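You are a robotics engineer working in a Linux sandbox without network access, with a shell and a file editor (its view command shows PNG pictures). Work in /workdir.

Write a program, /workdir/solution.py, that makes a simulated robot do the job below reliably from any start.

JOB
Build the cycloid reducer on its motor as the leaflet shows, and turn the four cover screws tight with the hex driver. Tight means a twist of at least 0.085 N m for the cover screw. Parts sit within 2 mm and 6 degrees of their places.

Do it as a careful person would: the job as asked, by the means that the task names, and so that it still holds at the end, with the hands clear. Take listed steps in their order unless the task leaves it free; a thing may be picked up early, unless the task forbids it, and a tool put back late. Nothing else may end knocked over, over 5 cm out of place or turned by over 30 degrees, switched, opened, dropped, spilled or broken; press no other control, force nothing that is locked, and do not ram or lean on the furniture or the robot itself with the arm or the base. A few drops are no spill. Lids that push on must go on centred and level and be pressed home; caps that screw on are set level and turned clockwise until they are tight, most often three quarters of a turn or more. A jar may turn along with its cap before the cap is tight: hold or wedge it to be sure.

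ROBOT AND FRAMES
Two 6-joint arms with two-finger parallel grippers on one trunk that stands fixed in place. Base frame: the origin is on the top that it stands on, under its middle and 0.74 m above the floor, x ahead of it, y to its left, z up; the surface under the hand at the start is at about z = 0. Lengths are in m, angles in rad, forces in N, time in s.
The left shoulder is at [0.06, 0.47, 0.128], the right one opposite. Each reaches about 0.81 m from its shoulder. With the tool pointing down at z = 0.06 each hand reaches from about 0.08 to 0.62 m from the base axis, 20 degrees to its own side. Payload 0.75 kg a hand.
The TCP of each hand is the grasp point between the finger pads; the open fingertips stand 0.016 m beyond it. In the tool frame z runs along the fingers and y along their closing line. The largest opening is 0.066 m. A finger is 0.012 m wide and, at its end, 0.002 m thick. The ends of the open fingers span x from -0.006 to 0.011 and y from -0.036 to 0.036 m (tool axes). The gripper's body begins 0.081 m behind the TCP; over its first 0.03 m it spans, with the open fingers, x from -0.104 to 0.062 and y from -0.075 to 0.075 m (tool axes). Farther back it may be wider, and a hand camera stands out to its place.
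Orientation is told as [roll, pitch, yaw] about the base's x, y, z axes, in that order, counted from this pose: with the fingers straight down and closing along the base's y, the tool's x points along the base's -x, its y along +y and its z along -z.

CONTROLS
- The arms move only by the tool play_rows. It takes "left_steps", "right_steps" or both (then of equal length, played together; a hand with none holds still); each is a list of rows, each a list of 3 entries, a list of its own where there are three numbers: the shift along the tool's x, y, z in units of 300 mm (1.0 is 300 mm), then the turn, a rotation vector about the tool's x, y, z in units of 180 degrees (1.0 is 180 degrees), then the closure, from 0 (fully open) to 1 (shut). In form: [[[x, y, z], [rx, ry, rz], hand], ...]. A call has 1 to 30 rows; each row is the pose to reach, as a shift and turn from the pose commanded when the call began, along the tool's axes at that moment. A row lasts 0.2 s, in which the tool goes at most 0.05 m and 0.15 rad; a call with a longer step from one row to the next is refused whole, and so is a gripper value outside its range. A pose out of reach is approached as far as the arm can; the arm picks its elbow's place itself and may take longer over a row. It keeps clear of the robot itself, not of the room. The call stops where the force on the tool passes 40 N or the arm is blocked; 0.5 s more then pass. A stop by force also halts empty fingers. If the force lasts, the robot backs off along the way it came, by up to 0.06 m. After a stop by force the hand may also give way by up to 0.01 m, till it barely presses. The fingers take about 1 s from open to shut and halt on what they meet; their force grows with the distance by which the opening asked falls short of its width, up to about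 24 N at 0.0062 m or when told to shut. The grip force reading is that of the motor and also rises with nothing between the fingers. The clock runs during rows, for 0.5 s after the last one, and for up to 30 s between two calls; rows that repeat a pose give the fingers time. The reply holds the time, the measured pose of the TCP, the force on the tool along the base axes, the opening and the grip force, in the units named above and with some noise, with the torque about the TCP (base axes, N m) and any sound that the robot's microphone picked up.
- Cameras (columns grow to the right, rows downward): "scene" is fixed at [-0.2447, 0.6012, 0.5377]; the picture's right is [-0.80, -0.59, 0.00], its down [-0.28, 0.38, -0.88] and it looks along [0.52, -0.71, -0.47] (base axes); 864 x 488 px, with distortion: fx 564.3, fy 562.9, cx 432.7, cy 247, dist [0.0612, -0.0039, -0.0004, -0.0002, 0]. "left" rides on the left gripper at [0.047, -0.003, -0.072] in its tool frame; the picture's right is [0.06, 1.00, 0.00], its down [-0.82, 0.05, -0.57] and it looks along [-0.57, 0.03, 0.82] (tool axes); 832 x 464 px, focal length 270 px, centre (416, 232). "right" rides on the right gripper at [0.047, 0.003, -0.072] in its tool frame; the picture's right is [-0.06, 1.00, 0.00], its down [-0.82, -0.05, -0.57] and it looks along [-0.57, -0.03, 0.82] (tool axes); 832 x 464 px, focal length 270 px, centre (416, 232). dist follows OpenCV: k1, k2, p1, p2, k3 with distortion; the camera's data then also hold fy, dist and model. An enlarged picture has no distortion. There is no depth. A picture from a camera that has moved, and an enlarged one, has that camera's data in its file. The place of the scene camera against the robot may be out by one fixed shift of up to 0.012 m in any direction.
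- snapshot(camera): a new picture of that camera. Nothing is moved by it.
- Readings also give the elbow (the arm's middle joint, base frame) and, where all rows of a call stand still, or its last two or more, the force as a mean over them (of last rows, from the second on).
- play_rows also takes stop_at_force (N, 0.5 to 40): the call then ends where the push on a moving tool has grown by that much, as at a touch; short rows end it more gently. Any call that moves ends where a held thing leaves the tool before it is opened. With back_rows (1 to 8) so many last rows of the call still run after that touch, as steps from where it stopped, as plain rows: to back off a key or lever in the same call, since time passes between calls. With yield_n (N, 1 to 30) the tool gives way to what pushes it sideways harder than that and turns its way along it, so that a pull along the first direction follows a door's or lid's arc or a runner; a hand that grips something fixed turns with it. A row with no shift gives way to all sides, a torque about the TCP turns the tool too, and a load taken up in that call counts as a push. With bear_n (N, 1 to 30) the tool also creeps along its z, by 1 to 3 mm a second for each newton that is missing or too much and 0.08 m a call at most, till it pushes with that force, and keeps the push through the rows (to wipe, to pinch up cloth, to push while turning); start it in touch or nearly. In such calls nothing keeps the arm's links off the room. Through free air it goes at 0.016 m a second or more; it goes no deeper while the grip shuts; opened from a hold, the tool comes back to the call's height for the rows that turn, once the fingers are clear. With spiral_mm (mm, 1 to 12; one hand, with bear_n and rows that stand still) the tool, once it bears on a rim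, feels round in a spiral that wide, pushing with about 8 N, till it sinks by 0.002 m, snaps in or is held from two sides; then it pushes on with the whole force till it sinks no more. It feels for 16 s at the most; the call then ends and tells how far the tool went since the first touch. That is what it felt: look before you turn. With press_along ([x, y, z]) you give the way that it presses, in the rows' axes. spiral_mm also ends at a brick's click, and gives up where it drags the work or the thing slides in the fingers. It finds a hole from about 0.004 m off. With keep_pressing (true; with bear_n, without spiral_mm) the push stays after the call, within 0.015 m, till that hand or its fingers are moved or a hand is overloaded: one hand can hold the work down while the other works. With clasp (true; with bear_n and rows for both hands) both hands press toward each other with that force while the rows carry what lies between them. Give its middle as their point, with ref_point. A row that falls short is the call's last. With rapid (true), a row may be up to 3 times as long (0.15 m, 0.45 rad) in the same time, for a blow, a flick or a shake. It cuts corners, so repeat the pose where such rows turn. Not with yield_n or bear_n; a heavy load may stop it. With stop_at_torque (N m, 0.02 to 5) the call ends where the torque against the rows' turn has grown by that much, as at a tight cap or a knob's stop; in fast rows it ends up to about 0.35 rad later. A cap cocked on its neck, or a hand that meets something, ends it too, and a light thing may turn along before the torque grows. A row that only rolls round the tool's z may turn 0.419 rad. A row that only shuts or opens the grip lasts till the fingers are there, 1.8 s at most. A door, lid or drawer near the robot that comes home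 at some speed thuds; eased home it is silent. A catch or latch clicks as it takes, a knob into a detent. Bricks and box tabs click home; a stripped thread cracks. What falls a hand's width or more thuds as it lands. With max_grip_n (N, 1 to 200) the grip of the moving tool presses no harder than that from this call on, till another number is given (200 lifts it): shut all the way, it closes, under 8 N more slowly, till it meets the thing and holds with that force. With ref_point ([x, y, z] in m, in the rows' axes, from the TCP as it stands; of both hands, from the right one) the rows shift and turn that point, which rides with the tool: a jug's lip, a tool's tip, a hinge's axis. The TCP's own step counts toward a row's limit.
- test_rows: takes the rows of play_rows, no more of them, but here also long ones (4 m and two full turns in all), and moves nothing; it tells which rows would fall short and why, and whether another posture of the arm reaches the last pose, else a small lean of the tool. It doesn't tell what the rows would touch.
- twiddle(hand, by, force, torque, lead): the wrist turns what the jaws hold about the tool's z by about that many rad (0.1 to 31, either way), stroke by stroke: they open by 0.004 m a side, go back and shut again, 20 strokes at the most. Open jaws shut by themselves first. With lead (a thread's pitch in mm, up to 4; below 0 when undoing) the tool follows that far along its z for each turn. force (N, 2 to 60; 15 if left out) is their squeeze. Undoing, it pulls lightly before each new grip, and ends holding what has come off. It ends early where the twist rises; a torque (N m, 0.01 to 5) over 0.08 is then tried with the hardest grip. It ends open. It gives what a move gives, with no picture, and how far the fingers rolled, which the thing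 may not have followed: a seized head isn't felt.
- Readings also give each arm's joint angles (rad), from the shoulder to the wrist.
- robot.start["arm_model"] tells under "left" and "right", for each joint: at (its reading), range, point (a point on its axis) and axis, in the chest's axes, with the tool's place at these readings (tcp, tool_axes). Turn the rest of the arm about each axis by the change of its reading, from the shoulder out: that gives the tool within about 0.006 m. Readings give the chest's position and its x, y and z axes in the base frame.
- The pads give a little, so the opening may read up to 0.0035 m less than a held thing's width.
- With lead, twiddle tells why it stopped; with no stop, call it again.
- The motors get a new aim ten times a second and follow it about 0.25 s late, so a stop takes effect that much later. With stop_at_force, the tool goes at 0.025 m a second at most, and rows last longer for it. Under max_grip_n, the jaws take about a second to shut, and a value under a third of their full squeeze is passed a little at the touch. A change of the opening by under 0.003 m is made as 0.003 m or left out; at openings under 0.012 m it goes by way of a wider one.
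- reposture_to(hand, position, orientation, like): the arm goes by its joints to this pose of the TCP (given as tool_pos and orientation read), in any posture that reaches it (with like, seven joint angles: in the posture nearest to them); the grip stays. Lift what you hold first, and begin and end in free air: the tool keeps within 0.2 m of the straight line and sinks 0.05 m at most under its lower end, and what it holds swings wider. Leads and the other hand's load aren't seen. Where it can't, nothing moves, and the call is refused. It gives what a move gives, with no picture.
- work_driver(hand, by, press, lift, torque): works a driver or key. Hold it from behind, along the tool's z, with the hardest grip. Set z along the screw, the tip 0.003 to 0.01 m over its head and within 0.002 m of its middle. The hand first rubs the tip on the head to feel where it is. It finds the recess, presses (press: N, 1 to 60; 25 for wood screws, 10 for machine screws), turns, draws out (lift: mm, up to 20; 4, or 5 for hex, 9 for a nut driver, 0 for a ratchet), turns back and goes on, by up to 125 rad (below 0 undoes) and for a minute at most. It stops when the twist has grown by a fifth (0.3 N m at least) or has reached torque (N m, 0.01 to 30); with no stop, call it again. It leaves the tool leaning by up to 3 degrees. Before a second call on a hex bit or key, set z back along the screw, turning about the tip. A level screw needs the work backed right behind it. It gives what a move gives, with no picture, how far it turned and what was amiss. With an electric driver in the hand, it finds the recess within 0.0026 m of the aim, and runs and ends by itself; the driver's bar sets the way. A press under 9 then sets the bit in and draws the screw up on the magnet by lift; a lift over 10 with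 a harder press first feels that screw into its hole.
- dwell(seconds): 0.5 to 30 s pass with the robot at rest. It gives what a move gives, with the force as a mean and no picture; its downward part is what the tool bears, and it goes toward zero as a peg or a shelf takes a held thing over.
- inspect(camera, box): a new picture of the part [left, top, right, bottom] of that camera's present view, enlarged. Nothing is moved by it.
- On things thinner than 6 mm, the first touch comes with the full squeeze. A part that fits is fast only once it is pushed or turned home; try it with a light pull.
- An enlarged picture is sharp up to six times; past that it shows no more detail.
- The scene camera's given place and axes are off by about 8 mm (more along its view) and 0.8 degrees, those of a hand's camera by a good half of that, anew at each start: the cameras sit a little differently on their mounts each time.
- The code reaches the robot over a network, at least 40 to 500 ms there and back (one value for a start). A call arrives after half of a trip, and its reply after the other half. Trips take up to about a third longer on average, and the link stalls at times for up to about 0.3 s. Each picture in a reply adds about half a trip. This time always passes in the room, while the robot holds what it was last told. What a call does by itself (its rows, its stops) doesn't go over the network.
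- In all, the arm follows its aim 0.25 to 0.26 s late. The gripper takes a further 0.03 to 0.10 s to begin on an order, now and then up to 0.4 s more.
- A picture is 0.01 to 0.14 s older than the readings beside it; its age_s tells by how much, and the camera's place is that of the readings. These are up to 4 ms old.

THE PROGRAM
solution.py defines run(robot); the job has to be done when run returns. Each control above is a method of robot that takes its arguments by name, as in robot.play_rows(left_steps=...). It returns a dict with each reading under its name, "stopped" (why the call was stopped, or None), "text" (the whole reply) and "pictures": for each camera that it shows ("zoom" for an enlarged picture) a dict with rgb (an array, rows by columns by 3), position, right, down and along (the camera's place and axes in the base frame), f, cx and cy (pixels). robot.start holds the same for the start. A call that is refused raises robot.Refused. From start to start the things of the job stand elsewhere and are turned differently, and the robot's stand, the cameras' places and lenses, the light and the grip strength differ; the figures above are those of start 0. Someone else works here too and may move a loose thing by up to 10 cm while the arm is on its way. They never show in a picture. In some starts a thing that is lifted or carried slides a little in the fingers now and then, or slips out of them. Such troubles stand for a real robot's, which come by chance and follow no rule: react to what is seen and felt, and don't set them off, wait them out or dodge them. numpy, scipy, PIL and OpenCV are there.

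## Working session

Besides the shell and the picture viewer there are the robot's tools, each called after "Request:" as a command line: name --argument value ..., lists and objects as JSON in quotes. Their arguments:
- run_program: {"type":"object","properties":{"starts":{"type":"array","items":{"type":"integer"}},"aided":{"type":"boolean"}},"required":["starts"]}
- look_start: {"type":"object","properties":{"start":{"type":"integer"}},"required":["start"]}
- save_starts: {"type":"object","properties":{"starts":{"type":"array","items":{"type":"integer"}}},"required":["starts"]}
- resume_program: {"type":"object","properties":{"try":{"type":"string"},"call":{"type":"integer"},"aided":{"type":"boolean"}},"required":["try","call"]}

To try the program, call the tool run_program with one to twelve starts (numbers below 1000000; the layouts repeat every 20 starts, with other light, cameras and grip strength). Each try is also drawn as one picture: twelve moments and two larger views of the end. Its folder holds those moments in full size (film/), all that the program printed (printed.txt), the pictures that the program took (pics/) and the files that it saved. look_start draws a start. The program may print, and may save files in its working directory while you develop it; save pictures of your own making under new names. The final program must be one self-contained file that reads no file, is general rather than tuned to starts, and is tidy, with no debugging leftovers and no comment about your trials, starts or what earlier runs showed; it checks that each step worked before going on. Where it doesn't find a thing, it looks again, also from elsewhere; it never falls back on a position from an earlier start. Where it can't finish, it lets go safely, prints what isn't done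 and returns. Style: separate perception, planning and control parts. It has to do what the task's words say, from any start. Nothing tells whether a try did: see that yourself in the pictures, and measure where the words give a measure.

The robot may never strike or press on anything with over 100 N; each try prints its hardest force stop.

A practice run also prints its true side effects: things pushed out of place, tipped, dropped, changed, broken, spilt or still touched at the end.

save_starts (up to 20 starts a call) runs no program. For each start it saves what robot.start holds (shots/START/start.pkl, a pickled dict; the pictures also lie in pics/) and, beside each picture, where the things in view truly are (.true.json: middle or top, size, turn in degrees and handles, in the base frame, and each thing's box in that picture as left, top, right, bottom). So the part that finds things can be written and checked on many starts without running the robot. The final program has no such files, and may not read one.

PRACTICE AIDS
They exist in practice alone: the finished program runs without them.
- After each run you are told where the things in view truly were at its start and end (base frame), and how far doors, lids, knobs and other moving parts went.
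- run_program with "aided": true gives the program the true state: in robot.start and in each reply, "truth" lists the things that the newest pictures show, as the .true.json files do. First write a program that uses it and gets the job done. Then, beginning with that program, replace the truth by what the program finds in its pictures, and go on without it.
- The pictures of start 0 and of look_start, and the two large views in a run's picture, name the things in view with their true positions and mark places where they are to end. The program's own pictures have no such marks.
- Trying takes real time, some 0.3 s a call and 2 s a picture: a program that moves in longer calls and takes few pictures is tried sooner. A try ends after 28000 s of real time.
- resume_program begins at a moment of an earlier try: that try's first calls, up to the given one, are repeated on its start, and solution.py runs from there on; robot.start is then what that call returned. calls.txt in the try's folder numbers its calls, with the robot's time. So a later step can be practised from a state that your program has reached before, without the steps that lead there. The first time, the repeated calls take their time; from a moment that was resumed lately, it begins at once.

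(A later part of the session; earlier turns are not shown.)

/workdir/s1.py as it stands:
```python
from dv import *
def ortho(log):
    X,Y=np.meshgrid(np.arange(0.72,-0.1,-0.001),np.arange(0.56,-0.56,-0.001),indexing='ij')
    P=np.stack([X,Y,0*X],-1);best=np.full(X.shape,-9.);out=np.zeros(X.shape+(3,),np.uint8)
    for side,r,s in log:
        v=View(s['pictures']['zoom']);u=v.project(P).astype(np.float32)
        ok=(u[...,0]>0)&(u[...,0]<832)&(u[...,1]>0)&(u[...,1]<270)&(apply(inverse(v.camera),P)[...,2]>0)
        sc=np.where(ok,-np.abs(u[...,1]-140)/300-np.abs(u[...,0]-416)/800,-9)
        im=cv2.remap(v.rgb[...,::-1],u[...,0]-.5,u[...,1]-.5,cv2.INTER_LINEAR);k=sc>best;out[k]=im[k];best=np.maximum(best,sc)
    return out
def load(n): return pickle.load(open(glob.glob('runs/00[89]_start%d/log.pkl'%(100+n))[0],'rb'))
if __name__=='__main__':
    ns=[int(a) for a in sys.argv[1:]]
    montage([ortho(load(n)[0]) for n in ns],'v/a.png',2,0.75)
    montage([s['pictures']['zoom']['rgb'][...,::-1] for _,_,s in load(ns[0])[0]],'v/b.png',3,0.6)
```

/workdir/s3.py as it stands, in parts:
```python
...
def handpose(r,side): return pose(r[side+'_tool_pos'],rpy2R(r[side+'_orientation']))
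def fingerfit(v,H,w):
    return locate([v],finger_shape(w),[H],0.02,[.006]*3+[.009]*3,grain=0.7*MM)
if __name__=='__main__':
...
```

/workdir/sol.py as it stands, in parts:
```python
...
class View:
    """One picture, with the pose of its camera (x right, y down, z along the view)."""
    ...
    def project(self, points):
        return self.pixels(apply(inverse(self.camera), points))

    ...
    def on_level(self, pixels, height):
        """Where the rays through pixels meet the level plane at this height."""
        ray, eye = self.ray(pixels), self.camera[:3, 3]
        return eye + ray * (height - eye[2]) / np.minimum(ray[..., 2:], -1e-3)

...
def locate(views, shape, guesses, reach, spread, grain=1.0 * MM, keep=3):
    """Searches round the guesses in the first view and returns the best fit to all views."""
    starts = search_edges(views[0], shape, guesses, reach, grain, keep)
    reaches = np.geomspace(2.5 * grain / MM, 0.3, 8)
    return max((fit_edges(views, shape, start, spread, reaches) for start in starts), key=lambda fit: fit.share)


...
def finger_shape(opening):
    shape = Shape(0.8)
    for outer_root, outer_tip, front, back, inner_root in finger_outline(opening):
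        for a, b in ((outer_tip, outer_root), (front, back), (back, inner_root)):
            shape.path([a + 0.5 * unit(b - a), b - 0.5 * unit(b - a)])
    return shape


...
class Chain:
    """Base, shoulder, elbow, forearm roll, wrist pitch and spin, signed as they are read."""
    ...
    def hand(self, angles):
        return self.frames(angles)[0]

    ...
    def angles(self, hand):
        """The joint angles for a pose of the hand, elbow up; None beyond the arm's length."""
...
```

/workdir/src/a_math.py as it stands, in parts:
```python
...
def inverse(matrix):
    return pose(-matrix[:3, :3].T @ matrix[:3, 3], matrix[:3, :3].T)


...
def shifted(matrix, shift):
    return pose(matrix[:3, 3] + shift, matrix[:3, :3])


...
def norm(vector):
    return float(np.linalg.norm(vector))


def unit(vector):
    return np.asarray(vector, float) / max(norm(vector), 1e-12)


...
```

```bash
cd /workdir; python3 - <<'EOF'
s=open('s3.py').read()
s=s.replace("locate([v],finger_shape(w),[H],0.02,[.006]*3+[.009]*3,grain=0.7*MM)","locate([v],finger_shape(w),[shifted(H,d*MM*unit(H[:3,3]-v.camera[:3,3])) for d in(0,-4,4,-8,8,-12,12)],0.02,[.006]*3+[.009]*3,grain=0.7*MM,keep=4)")
open('s3.py','w').write(s)
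EOF
cat > s4.py <<'EOF'
from s3 import *
from scipy.optimize import least_squares
ZH=dict(roller=.016,cam=.017,disc=.008,flange=.016,bearing=.012,cover=.005,screw=.004,driver=.128,rack=.02,motor=.058)
allout={}
for n in range(20):
    res,T=pickle.load(open('v/sv%d.pkl'%n,'rb'));log,_=load(n)
    tr=[(k[0],np.array(t['centre'])) for k,t in T]
    line='';mot=[];rack=[];drv=[];hit={};fp=[]
    for side in('left','right'):
        ch=Chain(side);R=[x for x in res if x[0]==side]
        L=[l for l in log if l[0]==side]
        fits=[]
        for (_,r,s) in L[1:4]:
            v=View(s['pictures']['zoom']);f=fingerfit(v,handpose(r,side),r[side+'_grip_width']);fits.append((f.share,inverse(f.pose)@v.camera))
        mount=max(fits,key=lambda x:x[0])[1]
        if min(f[0] for f in fits)<0.9: line+=' FF%s'%np.round([f[0] for f in fits],2)
        dets=[(i,k,sc,x[3].project(P[:3,3]+[0,0,ZH[k]])) for i,x in enumerate(R) for k,l in x[4].items() for sc,P in l]
        Q=[ch.angles(x[1]) for x in R]
        def where(off):
            o=[]
            for i,k,sc,u in dets:
                v=R[i][3];c=v.camera;v.camera=ch.hand(Q[i]+off)@mount;o.append(v.on_level(u,ZH[k])[:2]);v.camera=c
            return np.array(o)
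        off=np.zeros(6)
        for gate in(.04,.02,.01):
            W=where(off);pairs=[]
            for j,(i,k,sc,u) in enumerate(dets):
                c=[(norm(W[j]-p[:2]),m) for m,(kk,p) in enumerate(tr) if kk==k]
                if c and min(c)[0]<gate: pairs.append((j,min(c)[1]))
            J=[p[0] for p in pairs];G=np.array([tr[p[1]][1][:2] for p in pairs])
            off=least_squares(lambda o:np.r_[((where(o)[J]-G)/.0015).ravel(),o/.035],off,loss='soft_l1').x
        W=where(off);line+=' %s rms %.1f'%(np.round(off/DEG,1),np.sqrt(((W[J]-G)**2).sum(1).mean())*1000)
        for j,m in pairs: hit.setdefault(m,[]).append(dets[j][2])
        for j,(i,k,sc,u) in enumerate(dets):
            if k=='rack': rack.append((sc,W[j]))
            elif k=='driver': drv.append((sc,W[j]))
            elif k!='motor' and j not in J: fp.append('%s%.2f(%.2f,%.2f)'%(k,sc,*W[j]))
        for i,x in enumerate(R): x[3].camera=ch.hand(Q[i]+off)@mount
        allout[n,side]=(off,mount)
    miss=['%s(%.2f,%.2f)'%(k,*p[:2]) for m,(k,p) in enumerate(tr) if m not in hit and k!='leaflet']
    low=['%s%.2f'%(tr[m][0],max(h)) for m,h in hit.items() if max(h)<0.85]
    print(n,line);print('    miss',miss,'low',low,'fp',fp,'rack',[np.round(max(rack,key=lambda x:x[0])[1],3)] if rack else None,'drv',[(round(s,2),*np.round(w,2).tolist()) for s,w in drv if s>.8][:3])
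    pickle.dump((res,T),open('v/svc%d.pkl'%n,'wb'))
pickle.dump(allout,open('v/offs.pkl','wb'))
EOF
timeout 550 python3 -u s4.py
```

```text
0  [ 0.5  0.1 -0.7 -1.4  2.6 -1.1] rms 1.1 [ 0.5 -0.4 -0.1 -1.1  0.3  0.8] rms 2.0
    miss [] low ['disc0.83'] fp ['bearing0.71(-0.00,0.03)', 'bearing0.71(0.10,0.38)', 'bearing0.70(0.03,0.38)', 'bearing0.70(0.01,0.41)', 'bearing0.70(0.02,-0.03)', 'bearing0.68(-0.07,0.43)', 'screw0.79(0.00,0.39)', 'screw0.79(-0.02,0.40)', 'screw0.75(0.09,0.37)', 'screw0.74(0.03,0.37)', 'screw0.73(-0.05,0.41)', 'bearing0.76(0.18,0.55)', 'bearing0.75(0.35,0.17)', 'bearing0.73(0.14,0.50)', 'bearing0.70(0.14,0.43)', 'bearing0.70(0.10,0.39)', 'bearing0.70(0.21,0.55)', 'screw0.76(0.16,0.44)', 'screw0.75(0.15,0.42)', 'screw0.75(0.34,0.17)', 'screw0.75(0.09,0.37)', 'screw0.74(0.18,0.54)', 'screw0.74(0.16,0.45)', 'screw0.74(0.20,0.54)', 'screw0.74(0.24,0.54)', 'screw0.73(0.06,0.37)', 'bearing0.76(0.51,0.18)', 'bearing0.75(0.28,-0.01)', 'bearing0.74(0.35,0.17)', 'bearing0.72(0.33,0.56)', 'bearing0.72(0.31,0.55)', 'bearing0.71(0.50,0.15)', 'bearing0.70(0.31,-0.01)', 'screw0.90(0.25,0.54)', 'screw0.78(0.27,0.00)', 'screw0.74(0.34,0.14)', 'screw0.74(0.34,0.18)', 'screw0.74(0.36,0.14)', 'screw0.74(0.36,0.19)', 'screw0.74(0.37,0.54)', 'screw0.74(0.35,0.00)', 'screw0.73(0.37,0.00)', 'flange0.86(0.36,-0.00)', 'bearing0.80(0.37,-0.01)', 'bearing0.74(0.50,0.18)', 'bearing0.74(0.35,0.17)', 'bearing0.71(0.45,0.56)', 'bearing0.69(0.64,0.18)', 'bearing0.68(0.61,0.18)', 'screw0.89(0.38,0.54)', 'screw0.79(0.38,-0.03)', 'screw0.78(0.38,0.00)', 'screw0.76(0.50,0.55)', 'screw0.75(0.33,0.00)', 'screw0.75(0.37,0.14)', 'screw0.74(0.33,0.15)', 'screw0.74(0.38,0.18)', 'screw0.74(0.33,0.17)', 'bearing0.77(0.72,0.26)', 'bearing0.76(0.72,0.29)', 'bearing0.75(0.72,0.32)', 'bearing0.74(0.72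,0.35)', 'bearing0.74(0.50,0.18)', 'bearing0.72(0.55,0.56)', 'bearing0.71(0.53,0.56)', 'bearing0.71(0.64,0.56)', 'bearing0.68(0.61,0.18)', 'screw0.88(0.48,0.55)', 'screw0.78(0.62,0.55)', 'screw0.78(0.51,0.55)', 'screw0.77(0.60,0.55)', 'screw0.77(0.63,0.55)', 'screw0.76(0.53,0.55)', 'screw0.74(0.71,0.30)', 'screw0.74(0.71,0.23)', 'screw0.73(0.71,0.20)', 'screw0.73(0.71,0.32)', 'roller0.78(0.20,-0.22)', 'roller0.72(0.21,-0.37)', 'roller0.71(0.19,-0.25)', 'roller0.70(0.19,-0.24)', 'roller0.70(0.19,-0.28)', 'roller0.70(0.19,-0.30)', 'roller0.70(0.19,-0.32)', 'bearing0.71(0.10,-0.38)', 'bearing0.70(-0.02,-0.01)', 'bearing0.70(0.03,-0.39)', 'bearing0.70(0.01,-0.40)', 'bearing0.70(0.02,0.01)', 'bearing0.69(-0.07,-0.43)', 'screw0.83(-0.01,-0.40)', 'screw0.82(0.26,-0.16)', 'screw0.75(0.26,-0.12)', 'screw0.75(0.26,-0.13)', 'screw0.74(0.10,-0.38)', 'screw0.74(-0.05,-0.42)', 'roller0.80(0.27,-0.28)', 'roller0.79(0.20,-0.22)', 'roller0.78(0.27,-0.33)', 'roller0.76(0.29,-0.28)', 'roller0.73(0.19,-0.38)', 'roller0.70(0.19,-0.24)', 'roller0.70(0.19,-0.28)', 'cam0.71(0.32,-0.34)', 'bearing0.74(0.27,-0.12)', 'bearing0.72(0.36,-0.14)', 'bearing0.71(0.10,-0.39)', 'bearing0.70(0.14,-0.43)', 'bearing0.69(0.14,-0.50)', 'screw0.94(0.26,-0.01)', 'screw0.92(0.26,-0.04)', 'screw0.92(0.26,-0.08)', 'screw0.91(0.26,-0.06)', 'screw0.84(0.26,-0.11)', 'screw0.74(0.16,-0.44)', 'screw0.74(0.15,-0.52)', 'roller0.82(0.20,-0.22)', 'roller0.80(0.27,-0.28)', 'roller0.77(0.30,-0.28)', 'roller0.76(0.21,-0.24)', 'roller0.74(0.21,-0.25)', 'roller0.72(0.20,-0.38)', 'roller0.71(0.20,-0.28)', 'roller0.71(0.21,-0.35)', 'roller0.71(0.21,-0.37)', 'bearing0.74(0.50,-0.20)', 'bearing0.73(0.28,-0.15)', 'bearing0.72(0.36,-0.15)', 'bearing0.68(0.28,-0.05)', 'bearing0.68(0.28,-0.01)', 'screw0.75(0.27,-0.16)', 'screw0.74(0.34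,-0.16)', 'screw0.73(0.33,-0.16)', 'screw0.73(0.30,-0.16)', 'flange0.82(0.36,-0.15)', 'bearing0.74(0.50,-0.01)', 'bearing0.74(0.50,-0.20)', 'bearing0.74(0.50,0.02)', 'bearing0.72(0.36,-0.14)', 'bearing0.69(0.37,-0.01)', 'bearing0.68(0.65,-0.20)', 'screw0.92(0.71,-0.42)', 'screw0.92(0.71,-0.40)', 'screw0.91(0.71,-0.36)', 'screw0.89(0.71,-0.34)', 'screw0.85(0.71,-0.32)', 'screw0.82(0.71,-0.30)', 'screw0.81(0.71,-0.28)', 'screw0.77(0.37,-0.16)', 'screw0.74(0.33,-0.16)', 'bearing0.74(0.67,-0.20)', 'bearing0.74(0.50,-0.20)', 'bearing0.70(0.71,-0.34)', 'bearing0.70(0.71,-0.29)', 'bearing0.70(0.72,-0.25)', 'bearing0.69(0.50,-0.01)', 'bearing0.69(0.50,-0.03)', 'bearing0.69(0.53,-0.20)', 'screw0.74(0.70,-0.24)', 'screw0.73(0.71,-0.26)', 'screw0.73(0.71,-0.37)', 'screw0.73(0.71,-0.28)', 'screw0.73(0.71,-0.35)', 'screw0.73(0.71,-0.33)'] rack [array([ 0.197, -0.313])] drv [(0.97, 0.28, -0.3), (0.97, 0.28, -0.3)]
1  [-0.4  0.1 -0.5  0.9 -0.8  2.8] rms 2.1 [ 0.7  0.  -0.3 -2.   0.2 -1.9] rms 2.8
    miss [] low ['disc0.81', 'screw0.82'] fp ['roller0.83(0.15,-0.07)', 'bearing0.83(0.23,0.35)', 'bearing0.71(0.22,0.11)', 'bearing0.70(0.03,0.39)', 'bearing0.70(0.09,0.39)', 'bearing0.70(0.00,0.41)', 'bearing0.70(-0.03,0.02)', 'bearing0.69(0.02,-0.00)', 'bearing0.69(-0.08,0.43)', 'screw0.80(0.21,0.10)', 'screw0.80(0.21,0.11)', 'screw0.76(0.21,0.34)', 'screw0.74(0.07,0.37)', 'screw0.74(-0.05,0.42)', 'screw0.74(0.09,0.37)', 'screw0.74(0.22,0.15)', 'bearing0.75(0.22,0.35)', 'bearing0.71(0.22,0.14)', 'bearing0.71(0.10,0.39)', 'bearing0.71(0.14,0.43)', 'bearing0.70(0.14,0.50)', 'bearing0.70(0.34,0.09)', 'bearing0.69(0.23,0.04)', 'bearing0.68(0.23,0.08)', 'screw0.75(0.24,0.34)', 'screw0.75(0.11,0.38)', 'screw0.74(0.20,0.38)', 'screw0.74(0.16,0.47)', 'screw0.74(0.25,0.15)', 'screw0.74(0.22,0.34)',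 'screw0.74(0.22,0.15)', 'screw0.73(0.16,0.44)', 'bearing0.74(0.23,0.35)', 'bearing0.73(0.44,0.26)', 'bearing0.72(0.33,0.09)', 'bearing0.70(0.44,0.16)', 'bearing0.69(0.44,0.14)', 'bearing0.69(0.32,-0.00)', 'screw0.78(0.32,0.15)', 'screw0.75(0.23,0.34)', 'screw0.75(0.24,0.38)', 'screw0.74(0.20,0.38)', 'screw0.74(0.21,0.34)', 'screw0.73(0.30,0.15)', 'screw0.73(0.28,0.15)', 'bearing0.73(0.44,0.26)', 'bearing0.73(0.66,0.33)', 'bearing0.72(0.66,0.39)', 'bearing0.70(0.66,0.35)', 'bearing0.69(0.44,0.05)', 'bearing0.69(0.44,0.23)', 'bearing0.69(0.44,0.09)', 'bearing0.68(0.63,0.29)', 'bearing0.68(0.56,0.28)', 'screw0.91(0.33,0.14)', 'screw0.73(0.65,0.34)', 'screw0.72(0.65,0.36)', 'screw0.72(0.65,0.39)', 'bearing0.69(0.66,0.36)', 'bearing0.69(0.55,0.28)', 'bearing0.69(0.53,0.28)', 'bearing0.69(0.60,0.29)', 'bearing0.69(0.50,0.27)', 'bearing0.68(0.45,0.26)', 'screw0.73(0.65,0.34)', 'roller0.86(0.14,-0.08)', 'roller0.81(0.22,-0.18)', 'roller0.78(0.22,-0.13)', 'roller0.78(0.15,-0.24)', 'roller0.70(0.14,-0.15)', 'roller0.69(0.16,-0.13)', 'roller0.69(0.14,-0.20)', 'bearing0.71(0.10,-0.39)', 'bearing0.71(0.01,-0.00)', 'bearing0.70(0.03,-0.39)', 'bearing0.69(0.02,-0.40)', 'bearing0.69(-0.06,-0.43)', 'screw0.80(-0.01,-0.41)', 'screw0.74(-0.06,-0.42)', 'screw0.73(-0.04,-0.42)', 'screw0.73(0.14,-0.41)', 'screw0.73(0.11,-0.38)', 'roller0.80(0.22,-0.18)', 'roller0.77(0.15,-0.24)', 'roller0.77(0.24,-0.18)', 'roller0.76(0.22,-0.13)', 'roller0.72(0.15,-0.08)', 'roller0.70(0.16,-0.17)', 'roller0.70(0.16,-0.14)', 'roller0.70(0.16,-0.15)', 'flange0.87(0.24,0.00)', 'bearing0.75(0.23,0.00)', 'bearing0.72(0.09,-0.39)', 'bearing0.70(0.14,-0.43)', 'bearing0.69(0.14,-0.50)', 'bearing0.69(0.27,-0.56)', 'screw0.81(0.21,0.03)', 'screw0.75(0.15,-0.42)', 'screw0.74(0.16,-0.46)', 'screw0.74(0.16,-0.51)', 'screw0.73(0.25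,-0.01)', 'roller0.80(0.25,-0.18)', 'roller0.78(0.23,-0.18)', 'roller0.69(0.25,-0.16)', 'flange0.82(0.30,0.00)', 'bearing0.74(0.31,0.00)', 'bearing0.74(0.44,-0.13)', 'bearing0.74(0.23,-0.00)', 'bearing0.69(0.53,-0.13)', 'bearing0.68(0.39,-0.57)', 'screw0.78(0.32,-0.01)', 'screw0.77(0.33,0.02)', 'screw0.75(0.31,0.04)', 'screw0.74(0.30,-0.01)', 'screw0.74(0.26,-0.01)', 'screw0.74(0.28,-0.01)', 'bearing0.74(0.44,-0.13)', 'bearing0.72(0.59,-0.13)', 'bearing0.70(0.48,-0.56)', 'bearing0.70(0.66,-0.33)', 'bearing0.70(0.66,-0.22)', 'bearing0.70(0.66,-0.16)', 'bearing0.70(0.66,-0.28)', 'screw0.92(0.33,-0.01)', 'screw0.74(0.65,-0.15)', 'screw0.73(0.65,-0.16)', 'screw0.73(0.65,-0.21)', 'screw0.72(0.65,-0.25)', 'bearing0.75(0.66,-0.43)', 'bearing0.75(0.67,-0.48)', 'bearing0.73(0.66,-0.39)', 'bearing0.72(0.59,-0.13)', 'bearing0.72(0.58,-0.56)', 'bearing0.70(0.66,-0.28)', 'bearing0.70(0.66,-0.33)', 'bearing0.70(0.66,-0.15)', 'bearing0.70(0.66,-0.20)', 'bearing0.69(0.49,-0.13)', 'screw0.74(0.65,-0.15)', 'screw0.73(0.65,-0.23)', 'screw0.73(0.65,-0.12)', 'screw0.73(0.65,-0.13)', 'screw0.73(0.65,-0.20)', 'screw0.73(0.65,-0.29)', 'screw0.73(0.65,-0.36)', 'screw0.72(0.65,-0.40)', 'screw0.72(0.65,-0.49)', 'screw0.72(0.65,-0.27)'] rack [array([ 0.152, -0.163])] drv [(0.95, 0.23, -0.16), (0.95, 0.24, -0.16)]
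2  [-0.8  0.2 -0.9  1.7  0.1  1.5] rms 1.2 [ 1.1  1.5 -2.2 -3.1  1.4  0.6] rms 1.2
    miss [] low ['disc0.80'] fp ['bearing0.75(-0.07,0.19)', 'bearing0.74(-0.07,0.23)', 'bearing0.72(0.01,0.03)', 'bearing0.71(-0.07,0.27)', 'bearing0.70(0.03,0.39)', 'bearing0.70(-0.02,0.43)', 'bearing0.70(0.09,0.38)', 'bearing0.70(0.02,-0.02)', 'screw0.81(-0.02,0.41)', 'screw0.76(0.00,0.39)', 'screw0.75(0.03,0.37)', 'screw0.74(0.09,0.37)', 'screw0.72(0.02,0.38)', 'screw0.72(-0.00,-0.07)', 'bearing0.71(0.14,0.50)', 'bearing0.71(0.10,0.39)', 'bearing0.70(0.14,0.43)', 'screw0.75(0.09,0.37)', 'screw0.74(0.16,0.44)', 'screw0.74(0.16,0.51)', 'bearing0.76(0.33,0.04)', 'bearing0.75(0.43,0.14)', 'bearing0.73(0.33,-0.01)', 'screw0.84(0.31,-0.00)', 'screw0.81(0.31,0.01)', 'screw0.76(0.42,0.15)', 'screw0.74(0.34,0.05)', 'screw0.73(0.32,0.05)', 'bearing0.77(0.41,0.04)', 'bearing0.76(0.56,0.11)', 'bearing0.75(0.43,0.14)', 'bearing0.74(0.35,0.03)', 'bearing0.72(0.60,0.10)', 'bearing0.69(0.65,0.10)', 'screw0.75(0.42,0.05)', 'screw0.75(0.41,0.13)', 'screw0.74(0.33,0.05)', 'screw0.74(0.44,0.11)', 'screw0.74(0.43,0.16)', 'bearing0.79(0.44,0.14)', 'bearing0.74(0.56,0.11)', 'bearing0.73(0.66,0.10)', 'bearing0.71(0.70,0.10)', 'bearing0.70(0.56,-0.03)', 'bearing0.69(0.56,0.01)', 'screw0.92(0.60,0.59)', 'screw0.92(0.75,0.22)', 'screw0.90(0.75,0.19)', 'screw0.85(0.75,0.17)', 'screw0.84(0.75,0.26)', 'screw0.75(0.44,0.11)', 'screw0.75(0.44,0.16)', 'roller0.75(0.24,-0.17)', 'roller0.75(0.24,-0.33)', 'roller0.71(0.24,-0.23)', 'roller0.70(0.24,-0.28)', 'roller0.70(0.24,-0.19)', 'roller0.70(0.24,-0.21)', 'roller0.70(0.24,-0.26)', 'bearing0.71(-0.02,-0.02)', 'bearing0.71(0.10,-0.39)', 'bearing0.70(0.01,-0.00)', 'bearing0.70(0.03,-0.39)', 'bearing0.69(-0.06,-0.43)', 'screw0.78(-0.02,-0.41)', 'screw0.74(0.12,-0.56)', 'screw0.73(0.10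,-0.57)', 'screw0.73(0.14,-0.41)', 'roller0.80(0.32,-0.23)', 'roller0.79(0.32,-0.28)', 'roller0.75(0.25,-0.17)', 'roller0.75(0.24,-0.33)', 'roller0.70(0.24,-0.32)', 'roller0.70(0.24,-0.27)', 'roller0.70(0.24,-0.22)', 'bearing0.72(0.09,-0.39)', 'bearing0.71(0.14,-0.43)', 'bearing0.69(0.14,-0.50)', 'screw0.90(0.35,-0.11)', 'screw0.75(0.16,-0.44)', 'screw0.74(0.15,-0.52)', 'screw0.73(0.38,-0.11)', 'roller0.79(0.32,-0.23)', 'roller0.79(0.32,-0.28)', 'roller0.76(0.25,-0.17)', 'roller0.76(0.25,-0.33)', 'roller0.70(0.26,-0.23)', 'bearing0.75(0.33,-0.10)', 'bearing0.70(0.32,-0.07)', 'bearing0.70(0.55,-0.28)', 'bearing0.69(0.55,-0.14)', 'bearing0.69(0.55,-0.17)', 'screw0.82(0.31,-0.06)', 'screw0.81(0.31,-0.07)', 'screw0.78(0.39,-0.11)', 'screw0.73(0.32,-0.11)', 'roller0.76(0.35,-0.23)', 'bearing0.73(0.55,-0.28)', 'bearing0.72(0.36,-0.10)', 'bearing0.69(0.65,-0.30)', 'bearing0.69(0.55,-0.14)', 'bearing0.69(0.41,-0.10)', 'bearing0.68(0.71,-0.31)', 'bearing0.68(0.43,0.03)', 'screw0.78(0.42,-0.11)', 'screw0.74(0.34,-0.11)', 'bearing0.73(0.55,-0.28)', 'bearing0.72(0.76,-0.38)', 'bearing0.70(0.56,-0.01)', 'bearing0.70(0.56,-0.06)', 'bearing0.69(0.55,-0.10)', 'bearing0.69(0.70,-0.31)', 'bearing0.69(0.65,-0.30)', 'screw0.73(0.75,-0.40)', 'screw0.72(0.75,-0.38)'] rack [array([ 0.248, -0.256])] drv [(0.93, 0.33, -0.25), (0.96, 0.33, -0.25), (0.96, 0.33, -0.25)]
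3  [ 0.3  0.4 -0.9 -0.6  0.9  1.9] rms 1.0 [ 0.4 -0.7  0.3 -0.5  1.9 -5.3] rms 1.2
    miss ['screw(0.20,-0.12)'] low ['disc0.81'] fp ['bearing0.72(0.02,-0.01)', 'bearing0.71(0.10,0.39)', 'bearing0.70(0.03,0.39)', 'bearing0.70(0.01,0.41)', 'bearing0.69(0.02,-0.03)', 'bearing0.69(-0.07,0.43)', 'screw0.84(-0.01,0.40)', 'screw0.83(0.26,0.09)', 'screw0.75(0.03,0.37)', 'screw0.74(0.09,0.37)', 'screw0.74(-0.03,0.42)', 'screw0.73(-0.06,0.42)', 'bearing0.71(0.10,0.38)', 'bearing0.71(0.14,0.43)', 'bearing0.70(0.14,0.51)', 'bearing0.69(0.27,-0.04)', 'screw0.83(0.26,0.05)', 'screw0.83(0.26,0.06)', 'screw0.82(0.27,0.10)', 'screw0.81(0.26,0.03)', 'screw0.75(0.11,0.38)', 'screw0.75(0.16,0.44)', 'screw0.74(0.16,0.51)', 'screw0.74(0.09,0.37)', 'roller0.70(0.23,-0.01)', 'bearing0.77(0.28,0.09)', 'bearing0.77(0.36,0.09)', 'bearing0.75(0.48,0.35)', 'bearing0.74(0.50,0.21)', 'bearing0.69(0.50,0.16)', 'bearing0.69(0.28,0.02)', 'screw0.77(0.47,0.34)', 'screw0.77(0.26,0.07)', 'screw0.76(0.46,0.35)', 'screw0.74(0.49,0.33)', 'screw0.74(0.29,0.10)', 'screw0.74(0.31,0.10)', 'screw0.74(0.34,0.10)', 'screw0.73(0.49,0.38)', 'bearing0.77(0.36,0.09)', 'bearing0.75(0.48,0.35)', 'bearing0.74(0.50,0.21)', 'bearing0.70(0.51,0.08)', 'bearing0.70(0.50,0.03)', 'bearing0.70(0.50,0.13)', 'bearing0.69(0.50,0.00)', 'bearing0.69(0.38,0.03)', 'bearing0.69(0.37,-0.01)', 'bearing0.68(0.63,0.22)', 'screw0.78(0.37,0.10)', 'screw0.75(0.48,0.33)', 'screw0.75(0.52,0.37)', 'screw0.75(0.49,0.33)', 'screw0.75(0.34,0.10)', 'bearing0.74(0.48,0.34)', 'bearing0.73(0.51,0.21)', 'bearing0.72(0.72,0.34)', 'bearing0.72(0.67,0.22)', 'bearing0.71(0.72,0.39)', 'bearing0.69(0.51,0.09)', 'bearing0.69(0.51,-0.01)', 'bearing0.69(0.51,0.13)', 'bearing0.69(0.51,0.04)', 'bearing0.68(0.59,0.22)', 'screw0.75(0.47,0.34)', 'screw0.75(0.49,0.33)',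 'screw0.74(0.47,0.34)', 'screw0.74(0.50,0.38)', 'screw0.73(0.70,0.28)', 'screw0.72(0.70,0.26)', 'screw0.72(0.70,0.36)', 'roller0.76(0.20,-0.29)', 'roller0.72(0.19,-0.20)', 'roller0.71(0.19,-0.17)', 'roller0.71(0.19,-0.25)', 'roller0.71(0.19,-0.13)', 'roller0.71(0.19,-0.23)', 'roller0.71(0.19,-0.27)', 'roller0.71(0.19,-0.21)', 'roller0.71(0.19,-0.18)', 'bearing0.71(-0.02,-0.02)', 'bearing0.71(0.02,-0.40)', 'bearing0.70(0.10,-0.38)', 'bearing0.70(0.01,-0.01)', 'bearing0.70(0.02,0.01)', 'bearing0.70(0.03,-0.38)', 'bearing0.70(-0.06,-0.43)', 'bearing0.68(0.14,-0.50)', 'screw0.77(0.16,-0.51)', 'screw0.75(-0.07,0.05)', 'screw0.75(0.15,-0.52)', 'screw0.74(-0.08,-0.41)', 'screw0.73(0.13,-0.54)', 'screw0.72(0.13,-0.40)', 'roller0.80(0.27,-0.23)', 'roller0.79(0.27,-0.18)', 'roller0.76(0.20,-0.29)', 'roller0.71(0.19,-0.18)', 'roller0.71(0.19,-0.26)', 'roller0.71(0.19,-0.24)', 'roller0.70(0.19,-0.20)', 'roller0.70(0.19,-0.16)', 'bearing0.71(0.14,-0.43)', 'bearing0.71(0.10,-0.38)', 'bearing0.69(0.14,-0.50)', 'screw0.75(0.16,-0.49)', 'screw0.75(0.16,-0.43)', 'screw0.75(0.16,-0.45)', 'screw0.75(0.16,-0.48)', 'screw0.74(0.15,-0.42)', 'roller0.79(0.27,-0.23)', 'roller0.78(0.27,-0.18)', 'roller0.78(0.20,-0.29)', 'roller0.71(0.21,-0.21)', 'roller0.71(0.21,-0.23)', 'roller0.71(0.21,-0.19)', 'roller0.71(0.21,-0.17)', 'roller0.70(0.21,-0.13)', 'bearing0.78(0.50,-0.17)', 'bearing0.76(0.28,-0.05)', 'bearing0.73(0.35,-0.04)', 'bearing0.71(0.50,-0.14)', 'bearing0.69(0.28,0.03)', 'screw0.80(0.26,-0.03)', 'screw0.75(0.36,-0.06)', 'screw0.74(0.35,-0.06)', 'bearing0.75(0.36,-0.04)', 'bearing0.74(0.51,-0.17)', 'bearing0.72(0.31,-0.04)', 'bearing0.71(0.38,0.03)', 'bearing0.69(0.64,-0.17)', 'bearing0.69(0.61,-0.17)', 'bearing0.69(0.66,-0.17)', 'screw0.79(0.38,-0.03)', 'screw0.78(0.37,-0.06)', 'screw0.75(0.36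,-0.06)', 'screw0.74(0.34,-0.06)', 'bearing0.78(0.72,-0.32)', 'bearing0.77(0.72,-0.27)', 'bearing0.74(0.51,-0.17)', 'bearing0.74(0.72,-0.34)', 'bearing0.70(0.51,-0.02)', 'bearing0.69(0.61,-0.17)', 'bearing0.69(0.51,0.02)', 'bearing0.69(0.66,-0.17)', 'screw0.74(0.71,-0.22)', 'screw0.74(0.71,-0.24)', 'screw0.74(0.71,-0.36)', 'screw0.74(0.71,-0.27)', 'screw0.74(0.71,-0.31)', 'screw0.74(0.71,-0.38)', 'screw0.74(0.71,-0.34)', 'screw0.74(0.71,-0.29)', 'screw0.73(0.71,-0.40)'] rack [array([ 0.196, -0.211])] drv [(0.96, 0.28, -0.21), (0.94, 0.28, -0.21)]
< truncated lines 9-34 >
...(0.10,-0.38)', 'bearing0.71(0.03,-0.39)', 'bearing0.70(0.02,0.01)', 'bearing0.70(-0.08,-0.33)', 'bearing0.70(-0.07,-0.12)', 'bearing0.70(-0.07,-0.08)', 'bearing0.69(-0.07,-0.17)', 'bearing0.69(-0.07,-0.21)', 'screw0.79(-0.02,-0.41)', 'screw0.72(0.00,0.08)', 'roller0.81(0.32,-0.18)', 'roller0.78(0.32,-0.13)', 'roller0.77(0.25,-0.24)', 'roller0.76(0.34,-0.18)', 'roller0.71(0.24,-0.12)', 'roller0.71(0.24,-0.19)', 'roller0.71(0.24,-0.18)', 'roller0.70(0.24,-0.23)', 'bearing0.71(0.09,-0.39)', 'bearing0.70(0.14,-0.43)', 'bearing0.69(0.14,-0.50)', 'screw0.76(0.16,-0.44)', 'screw0.75(0.15,-0.43)', 'screw0.74(0.16,-0.51)', 'screw0.73(0.16,-0.49)', 'roller0.80(0.32,-0.18)', 'roller0.79(0.32,-0.13)', 'roller0.77(0.25,-0.24)', 'roller0.75(0.25,-0.08)', 'roller0.75(0.34,-0.18)', 'roller0.70(0.24,-0.16)', 'roller0.70(0.24,-0.23)', 'roller0.70(0.24,-0.13)', 'flange0.86(0.33,0.01)', 'bearing0.78(0.33,0.00)', 'bearing0.75(0.33,0.06)', 'screw0.94(0.16,-0.44)', 'screw0.94(0.16,-0.47)', 'screw0.92(0.43,-0.09)', 'screw0.89(0.31,0.05)', 'screw0.83(0.31,0.03)', 'screw0.74(0.31,-0.01)', 'roller0.80(0.32,-0.18)', 'roller0.77(0.35,-0.18)', 'bearing0.75(0.42,-0.08)', 'bearing0.75(0.56,-0.12)', 'bearing0.73(0.41,0.00)', 'bearing0.71(0.33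,0.00)', 'bearing0.69(0.61,-0.12)', 'screw0.89(0.44,-0.05)', 'screw0.88(0.42,-0.01)', 'screw0.75(0.32,-0.01)', 'screw0.75(0.42,-0.10)', 'screw0.74(0.45,-0.08)', 'screw0.74(0.43,0.03)', 'bearing0.76(0.43,-0.08)', 'bearing0.75(0.59,-0.57)', 'bearing0.74(0.56,-0.12)', 'bearing0.70(0.56,0.07)', 'bearing0.70(0.56,-0.09)', 'bearing0.69(0.56,0.05)', 'bearing0.69(0.60,-0.12)', 'bearing0.69(0.70,-0.12)', 'screw0.90(0.44,-0.04)', 'screw0.80(0.42,-0.01)', 'screw0.77(0.43,0.02)', 'screw0.75(0.45,-0.08)', 'screw0.75(0.45,-0.07)'] rack [array([ 0.249, -0.158])] drv [(0.95, 0.33, -0.15), (0.96, 0.33, -0.15)]
17  [ 1.   0.1 -0.3 -3.6 -1.2 -1.7] rms 1.5 [ 1.   1.  -1.4 -2.9  0.8 -0.3] rms 2.0
    miss [] low ['roller0.82'] fp ['bearing0.77(0.10,-0.05)', 'bearing0.74(0.27,0.09)', 'bearing0.71(0.10,0.39)', 'bearing0.71(0.14,0.43)', 'bearing0.70(0.03,0.39)', 'bearing0.70(-0.00,0.42)', 'bearing0.69(0.02,-0.03)', 'bearing0.69(0.14,0.50)', 'bearing0.69(-0.02,0.01)', 'screw0.85(0.22,0.10)', 'screw0.78(0.10,-0.03)', 'screw0.76(0.08,-0.05)', 'screw0.75(0.13,-0.06)', 'screw0.74(0.03,0.37)', 'screw0.74(0.11,0.38)', 'screw0.74(0.15,0.43)', 'screw0.74(0.16,0.50)', 'bearing0.76(0.23,0.09)', 'bearing0.74(0.10,0.39)', 'bearing0.71(0.14,0.43)', 'bearing0.71(0.14,0.50)', 'bearing0.70(0.22,0.06)', 'bearing0.68(0.23,0.02)', 'screw0.82(0.21,0.07)', 'screw0.75(0.09,0.37)', 'screw0.74(0.29,0.10)', 'screw0.74(0.15,0.43)', 'screw0.74(0.16,0.44)', 'screw0.74(0.16,0.51)', 'bearing0.76(0.31,0.09)', 'bearing0.74(0.46,0.21)', 'bearing0.73(0.24,0.09)', 'bearing0.70(0.46,0.12)', 'bearing0.70(0.46,0.16)', 'bearing0.69(0.33,-0.03)', 'bearing0.68(0.55,0.21)', 'bearing0.68(0.33,0.04)', 'screw0.77(0.32,0.10)', 'screw0.75(0.33,0.08)', 'screw0.74(0.28,0.10)', 'screw0.74(0.30,0.10)', 'screw0.73(0.27,0.10)', 'screw0.73(0.25,0.10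)', 'bearing0.74(0.46,0.21)', 'bearing0.73(0.61,0.22)', 'bearing0.70(0.66,0.28)', 'bearing0.70(0.66,0.31)', 'bearing0.69(0.46,0.06)', 'bearing0.69(0.46,0.03)', 'bearing0.69(0.46,0.18)', 'bearing0.69(0.58,0.22)', 'screw0.86(0.56,0.63)', 'screw0.73(0.65,0.28)', 'bearing0.74(0.66,0.27)', 'bearing0.74(0.61,0.22)', 'bearing0.70(0.66,0.41)', 'bearing0.70(0.66,0.47)', 'bearing0.70(0.66,0.57)', 'bearing0.70(0.66,0.35)', 'bearing0.69(0.66,0.53)', 'bearing0.69(0.57,0.22)', 'bearing0.69(0.51,0.21)', 'screw0.79(0.64,0.63)', 'screw0.73(0.65,0.29)', 'screw0.73(0.65,0.32)', 'roller0.79(0.22,-0.23)', 'roller0.79(0.22,-0.18)', 'roller0.76(0.15,-0.29)', 'roller0.74(0.15,-0.12)', 'roller0.70(0.14,-0.23)', 'roller0.69(0.16,-0.21)', 'roller0.69(0.14,-0.14)', 'roller0.69(0.16,-0.27)', 'roller0.69(0.14,-0.17)', 'bearing0.74(0.11,-0.06)', 'bearing0.71(0.10,-0.39)', 'bearing0.70(-0.02,-0.02)', 'bearing0.70(0.03,-0.39)', 'bearing0.70(0.14,-0.43)', 'bearing0.69(-0.06,-0.43)', 'bearing0.69(0.14,-0.51)', 'screw0.75(0.12,-0.07)', 'screw0.75(0.09,-0.07)', 'screw0.74(0.08,-0.02)', 'screw0.74(0.12,-0.02)', 'screw0.74(0.16,-0.44)', 'screw0.74(0.16,-0.48)', 'roller0.79(0.22,-0.23)', 'roller0.78(0.22,-0.18)', 'roller0.76(0.15,-0.29)', 'roller0.74(0.15,-0.12)', 'roller0.71(0.16,-0.16)', 'roller0.70(0.16,-0.14)', 'roller0.70(0.16,-0.26)', 'roller0.70(0.16,-0.27)', 'roller0.70(0.16,-0.18)', 'bearing0.78(0.11,-0.06)', 'bearing0.75(0.23,-0.04)', 'bearing0.72(0.22,0.00)', 'bearing0.71(0.09,-0.39)', 'bearing0.71(0.14,-0.43)', 'bearing0.69(0.14,-0.50)', 'screw0.75(0.10,-0.07)', 'screw0.75(0.10,-0.02)', 'screw0.74(0.16,-0.44)', 'screw0.74(0.16,-0.51)', 'screw0.73(0.26,-0.06)', 'roller0.79(0.25,-0.23)', 'roller0.75(0.23,-0.23)', 'roller0.73(0.25,-0.18)', 'flange0.85(0.31,-0.04)', 'bearing0.76(0.31,-0.04)', 'bearing0.74(0.46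,-0.17)', 'bearing0.72(0.27,-0.04)', 'bearing0.68(0.33,0.02)', 'bearing0.68(0.54,-0.17)', 'screw0.78(0.32,-0.06)', 'screw0.76(0.33,-0.03)', 'screw0.74(0.30,-0.06)', 'screw0.74(0.26,-0.06)', 'screw0.74(0.22,-0.06)', 'bearing0.75(0.66,-0.21)', 'bearing0.74(0.46,-0.17)', 'bearing0.71(0.53,-0.61)', 'bearing0.71(0.61,-0.17)', 'bearing0.70(0.66,-0.35)', 'bearing0.70(0.66,-0.27)', 'bearing0.70(0.66,-0.23)', 'bearing0.70(0.66,-0.32)', 'bearing0.69(0.45,-0.01)', 'bearing0.68(0.46,0.03)', 'screw0.79(0.33,-0.05)', 'screw0.76(0.34,-0.09)', 'screw0.73(0.65,-0.31)', 'screw0.73(0.65,-0.22)', 'screw0.73(0.65,-0.28)', 'screw0.73(0.65,-0.20)', 'screw0.72(0.35,-0.11)', 'bearing0.78(0.62,-0.61)', 'bearing0.74(0.66,-0.57)', 'bearing0.73(0.66,-0.21)', 'bearing0.72(0.46,-0.17)', 'bearing0.70(0.66,-0.38)', 'bearing0.70(0.66,-0.30)', 'bearing0.70(0.66,-0.42)', 'bearing0.70(0.66,-0.47)', 'bearing0.70(0.66,-0.51)', 'bearing0.70(0.66,-0.26)', 'screw0.74(0.65,-0.34)', 'screw0.74(0.65,-0.23)', 'screw0.74(0.65,-0.47)', 'screw0.74(0.65,-0.42)', 'screw0.74(0.65,-0.26)', 'screw0.74(0.65,-0.56)', 'screw0.73(0.65,-0.37)', 'screw0.73(0.65,-0.40)', 'screw0.73(0.65,-0.31)', 'screw0.73(0.65,-0.50)', 'screw0.73(0.65,-0.54)'] rack [array([ 0.149, -0.21 ])] drv [(0.95, 0.23, -0.2), (0.96, 0.24, -0.2)]
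18  [ 0.9  0.6 -1.1 -2.7  1.3 -4.7] rms 1.6 [ 1.2  0.3 -0.6 -3.2  1.3  0.4] rms 1.1
    miss [] low ['disc0.82'] fp ['bearing0.71(0.10,0.39)', 'bearing0.70(0.03,0.39)', 'bearing0.70(0.14,0.43)', 'bearing0.70(0.02,-0.02)', 'bearing0.70(0.00,0.41)', 'bearing0.69(-0.02,0.02)', 'bearing0.69(0.14,0.48)', 'bearing0.69(0.14,0.45)', 'screw0.87(0.17,0.59)', 'screw0.83(0.16,0.09)', 'screw0.78(-0.02,0.41)', 'screw0.75(0.19,0.10)', 'screw0.75(0.09,0.37)', 'screw0.75(0.03,0.37)', 'screw0.74(0.15,0.42)', 'screw0.73(0.16,0.50)', 'bearing0.75(0.34,0.18)', 'bearing0.73(0.09,0.39)', 'bearing0.71(0.14,0.43)', 'bearing0.70(0.14,0.50)', 'screw0.91(0.26,0.59)', 'screw0.86(0.26,-0.01)', 'screw0.85(0.26,-0.07)', 'screw0.85(0.26,-0.03)', 'screw0.81(0.28,0.10)', 'screw0.76(0.31,0.10)', 'flange0.85(0.35,0.04)', 'bearing0.76(0.36,0.03)', 'bearing0.75(0.34,0.18)', 'bearing0.75(0.28,0.04)', 'bearing0.74(0.48,0.22)', 'bearing0.70(0.48,0.19)', 'bearing0.70(0.48,0.16)', 'bearing0.69(0.54,0.23)', 'screw0.90(0.39,0.59)', 'screw0.84(0.26,0.02)', 'screw0.79(0.41,0.09)', 'screw0.75(0.33,0.17)', 'screw0.75(0.35,0.20)', 'screw0.74(0.43,0.10)', 'screw0.74(0.38,0.02)', 'flange0.81(0.35,0.04)', 'bearing0.74(0.36,0.03)', 'bearing0.74(0.71,0.39)', 'bearing0.74(0.35,0.19)', 'bearing0.74(0.48,0.22)', 'bearing0.73(0.54,0.61)', 'bearing0.73(0.71,0.35)', 'bearing0.71(0.50,0.02)', 'bearing0.71(0.50,-0.03)', 'bearing0.71(0.50,0.00)', 'bearing0.70(0.48,0.19)', 'screw0.87(0.49,0.59)', 'screw0.78(0.37,0.05)', 'screw0.76(0.38,0.02)', 'screw0.75(0.37,0.15)', 'screw0.75(0.36,0.20)', 'screw0.75(0.35,0.15)', 'screw0.74(0.34,0.20)', 'screw0.74(0.36,0.05)', 'bearing0.74(0.48,0.22)', 'bearing0.73(0.66,0.24)', 'bearing0.71(0.71,0.38)', 'bearing0.71(0.64,0.61)', 'bearing0.70(0.49,0.14)', 'bearing0.70(0.48,0.20)', 'bearing0.70(0.49,0.05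)', 'bearing0.70(0.49,0.08)', 'bearing0.68(0.50,0.03)', 'screw0.92(0.70,0.45)', 'screw0.88(0.58,0.59)', 'screw0.84(0.70,0.47)', 'screw0.78(0.70,0.39)', 'screw0.75(0.70,0.56)', 'screw0.74(0.66,0.59)', 'screw0.74(0.68,0.59)', 'screw0.73(0.70,0.34)', 'roller0.89(0.27,-0.23)', 'roller0.88(0.27,-0.27)', 'roller0.76(0.20,-0.17)', 'roller0.75(0.20,-0.33)', 'roller0.70(0.19,-0.31)', 'roller0.70(0.19,-0.23)', 'roller0.70(0.19,-0.26)', 'bearing0.72(0.02,0.02)', 'bearing0.71(-0.02,-0.02)', 'bearing0.71(0.10,-0.38)', 'bearing0.70(0.03,-0.38)', 'bearing0.69(-0.05,-0.43)', 'screw0.81(0.27,-0.11)', 'screw0.74(-0.05,-0.56)', 'screw0.74(-0.01,-0.40)', 'screw0.73(-0.04,-0.42)', 'screw0.73(-0.08,-0.55)', 'screw0.73(0.11,-0.57)', 'roller0.79(0.27,-0.23)', 'roller0.79(0.27,-0.28)', 'roller0.76(0.20,-0.17)', 'roller0.75(0.20,-0.33)', 'roller0.70(0.19,-0.19)', 'roller0.70(0.21,-0.31)', 'roller0.70(0.19,-0.21)', 'roller0.69(0.21,-0.28)', 'bearing0.71(0.09,-0.39)', 'bearing0.70(0.14,-0.43)', 'bearing0.69(0.14,-0.50)', 'screw0.87(0.35,-0.11)', 'screw0.84(0.27,-0.11)', 'screw0.80(0.26,-0.06)', 'screw0.74(0.15,-0.42)', 'screw0.74(0.16,-0.51)', 'roller0.83(0.21,-0.25)', 'roller0.83(0.21,-0.23)', 'roller0.83(0.21,-0.26)', 'roller0.81(0.20,-0.33)', 'roller0.79(0.27,-0.23)', 'roller0.77(0.21,-0.20)', 'roller0.75(0.27,-0.28)', 'bearing0.76(0.28,-0.10)', 'bearing0.76(0.36,-0.10)', 'bearing0.75(0.51,-0.16)', 'bearing0.68(0.28,-0.03)', 'screw0.81(0.26,-0.08)', 'screw0.75(0.37,-0.11)', 'screw0.73(0.36,-0.11)', 'screw0.73(0.34,-0.11)', 'bearing0.76(0.36,-0.10)', 'bearing0.74(0.51,-0.16)', 'bearing0.69(0.71,-0.19)', 'bearing0.69(0.64,-0.15)', 'bearing0.69(0.54,-0.15)', 'bearing0.69(0.50,0.00)', 'bearing0.69(0.58,-0.15)', 'bearing0.68(0.37,-0.04)', 'bearing0.68(0.37,-0.00)', 'screw0.78(0.37,-0.11)', 'screw0.74(0.34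,-0.11)', 'screw0.73(0.70,-0.30)', 'screw0.72(0.71,-0.40)', 'screw0.72(0.70,-0.28)', 'screw0.72(0.70,-0.21)', 'bearing0.75(0.71,-0.19)', 'bearing0.74(0.51,-0.16)', 'bearing0.71(0.71,-0.25)', 'bearing0.71(0.71,-0.29)', 'bearing0.70(0.71,-0.38)', 'bearing0.70(0.71,-0.34)', 'bearing0.70(0.72,-0.21)', 'bearing0.69(0.56,-0.15)', 'screw0.74(0.70,-0.24)', 'screw0.74(0.70,-0.20)', 'screw0.73(0.71,-0.30)', 'screw0.73(0.71,-0.38)', 'screw0.73(0.70,-0.21)', 'screw0.73(0.71,-0.36)', 'screw0.73(0.71,-0.29)'] rack [array([ 0.198, -0.256])] drv [(0.96, 0.28, -0.25), (0.95, 0.28, -0.25)]
19  [-0.4 -0.9  0.8  1.4 -1.8 -0.2] rms 1.4 [-0.8 -0.5  0.1  2.5  0.3  2.2] rms 0.8
    miss [] low [] fp ['bearing0.71(0.10,0.39)', 'bearing0.70(0.03,0.39)', 'bearing0.70(0.00,0.41)', 'bearing0.70(0.02,-0.02)', 'bearing0.69(-0.02,0.02)', 'bearing0.69(-0.08,0.43)', 'screw0.77(-0.02,0.42)', 'screw0.75(0.10,0.37)', 'screw0.75(0.03,0.37)', 'screw0.74(-0.01,0.40)', 'screw0.72(-0.04,0.42)', 'screw0.72(0.00,-0.07)', 'bearing0.75(0.35,0.15)', 'bearing0.71(0.10,0.38)', 'bearing0.71(0.14,0.43)', 'bearing0.69(0.14,0.49)', 'screw0.88(0.26,0.04)', 'screw0.84(0.26,0.02)', 'screw0.84(0.26,-0.02)', 'screw0.83(0.26,-0.08)', 'screw0.75(0.34,0.16)', 'screw0.74(0.10,0.37)', 'screw0.74(0.16,0.43)', 'screw0.73(0.06,0.37)', 'bearing0.76(0.36,0.03)', 'bearing0.76(0.51,0.16)', 'bearing0.75(0.27,0.03)', 'bearing0.74(0.35,0.15)', 'bearing0.70(0.50,0.13)', 'bearing0.70(0.28,-0.04)', 'screw0.80(0.26,0.01)', 'screw0.75(0.37,0.05)', 'screw0.75(0.34,0.14)', 'screw0.74(0.34,0.05)', 'screw0.73(0.38,0.02)', 'screw0.73(0.30,0.05)', 'flange0.82(0.36,0.04)', 'bearing0.76(0.36,0.03)', 'bearing0.74(0.51,0.16)', 'bearing0.74(0.35,0.15)', 'bearing0.70(0.51,0.02)', 'bearing0.69(0.51,-0.01)', 'bearing0.69(0.36,-0.02)', 'bearing0.69(0.51,-0.04)',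 'bearing0.68(0.61,0.16)', 'screw0.91(0.70,0.18)', 'screw0.78(0.37,0.05)', 'screw0.78(0.38,0.02)', 'screw0.75(0.34,0.16)', 'screw0.75(0.36,0.17)', 'screw0.74(0.38,0.13)', 'screw0.74(0.34,0.14)', 'screw0.74(0.38,0.17)', 'bearing0.74(0.51,0.16)', 'bearing0.70(0.71,0.19)', 'bearing0.70(0.71,0.32)', 'bearing0.70(0.71,0.23)', 'bearing0.70(0.71,0.27)', 'bearing0.69(0.51,0.02)', 'bearing0.69(0.65,0.16)', 'bearing0.69(0.51,-0.04)', 'screw0.73(0.70,0.20)', 'screw0.73(0.70,0.22)', 'screw0.73(0.70,0.18)', 'screw0.73(0.70,0.23)', 'screw0.73(0.70,0.26)', 'screw0.73(0.70,0.35)', 'screw0.72(0.70,0.31)', 'screw0.72(0.70,0.33)', 'roller0.76(0.20,-0.17)', 'roller0.73(0.20,-0.33)', 'roller0.71(0.19,-0.27)', 'roller0.71(0.19,-0.25)', 'roller0.71(0.19,-0.19)', 'roller0.71(0.19,-0.22)', 'roller0.71(0.19,-0.20)', 'roller0.71(0.19,-0.26)', 'bearing0.71(0.03,-0.38)', 'bearing0.70(0.09,-0.38)', 'bearing0.70(-0.02,-0.01)', 'bearing0.70(-0.06,-0.43)', 'bearing0.69(0.02,0.01)', 'screw0.85(-0.01,-0.40)', 'screw0.74(-0.04,-0.42)', 'screw0.73(0.09,-0.37)', 'screw0.73(-0.06,-0.42)', 'screw0.73(0.02,-0.38)', 'roller0.81(0.27,-0.23)', 'roller0.79(0.27,-0.28)', 'roller0.77(0.20,-0.17)', 'roller0.74(0.20,-0.33)', 'roller0.70(0.19,-0.25)', 'roller0.70(0.19,-0.23)', 'bearing0.73(0.36,-0.10)', 'bearing0.71(0.14,-0.50)', 'bearing0.71(0.10,-0.39)', 'bearing0.70(0.14,-0.43)', 'screw0.94(0.26,0.04)', 'screw0.93(0.26,0.00)', 'screw0.93(0.26,0.03)', 'screw0.92(0.26,-0.02)', 'screw0.83(0.26,-0.10)', 'screw0.76(0.27,-0.11)', 'screw0.74(0.16,-0.44)', 'screw0.74(0.16,-0.51)', 'roller0.79(0.27,-0.23)', 'roller0.76(0.20,-0.17)', 'roller0.75(0.27,-0.28)', 'roller0.73(0.20,-0.33)', 'roller0.71(0.21,-0.26)', 'roller0.71(0.21,-0.23)', 'roller0.71(0.21,-0.24)', 'roller0.71(0.21,-0.31)', 'roller0.69(0.21,-0.29)', 'bearing0.78(0.50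,-0.22)', 'bearing0.75(0.28,-0.10)', 'bearing0.75(0.50,-0.20)', 'bearing0.74(0.36,-0.10)', 'bearing0.69(0.28,0.01)', 'bearing0.68(0.28,-0.03)', 'bearing0.68(0.28,-0.01)', 'screw0.95(0.16,-0.44)', 'screw0.79(0.26,-0.08)', 'screw0.76(0.37,-0.11)', 'screw0.76(0.27,-0.11)', 'screw0.74(0.30,-0.11)', 'screw0.74(0.29,-0.11)', 'bearing0.75(0.36,-0.10)', 'bearing0.74(0.51,-0.22)', 'bearing0.74(0.51,-0.02)', 'bearing0.73(0.51,-0.05)', 'bearing0.72(0.51,0.01)', 'bearing0.68(0.37,0.03)', 'screw0.78(0.37,-0.11)', 'screw0.75(0.32,-0.11)', 'bearing0.76(0.71,-0.27)', 'bearing0.73(0.51,-0.22)', 'bearing0.73(0.67,-0.23)', 'bearing0.69(0.51,0.02)', 'bearing0.69(0.51,-0.02)', 'bearing0.68(0.64,-0.23)', 'bearing0.68(0.61,-0.23)', 'screw0.74(0.43,-0.06)', 'screw0.74(0.70,-0.29)', 'screw0.74(0.70,-0.35)', 'screw0.74(0.70,-0.27)', 'screw0.74(0.70,-0.33)', 'screw0.73(0.70,-0.31)'] rack [array([ 0.197, -0.259])] drv [(0.96, 0.28, -0.26), (0.96, 0.28, -0.25)]
```

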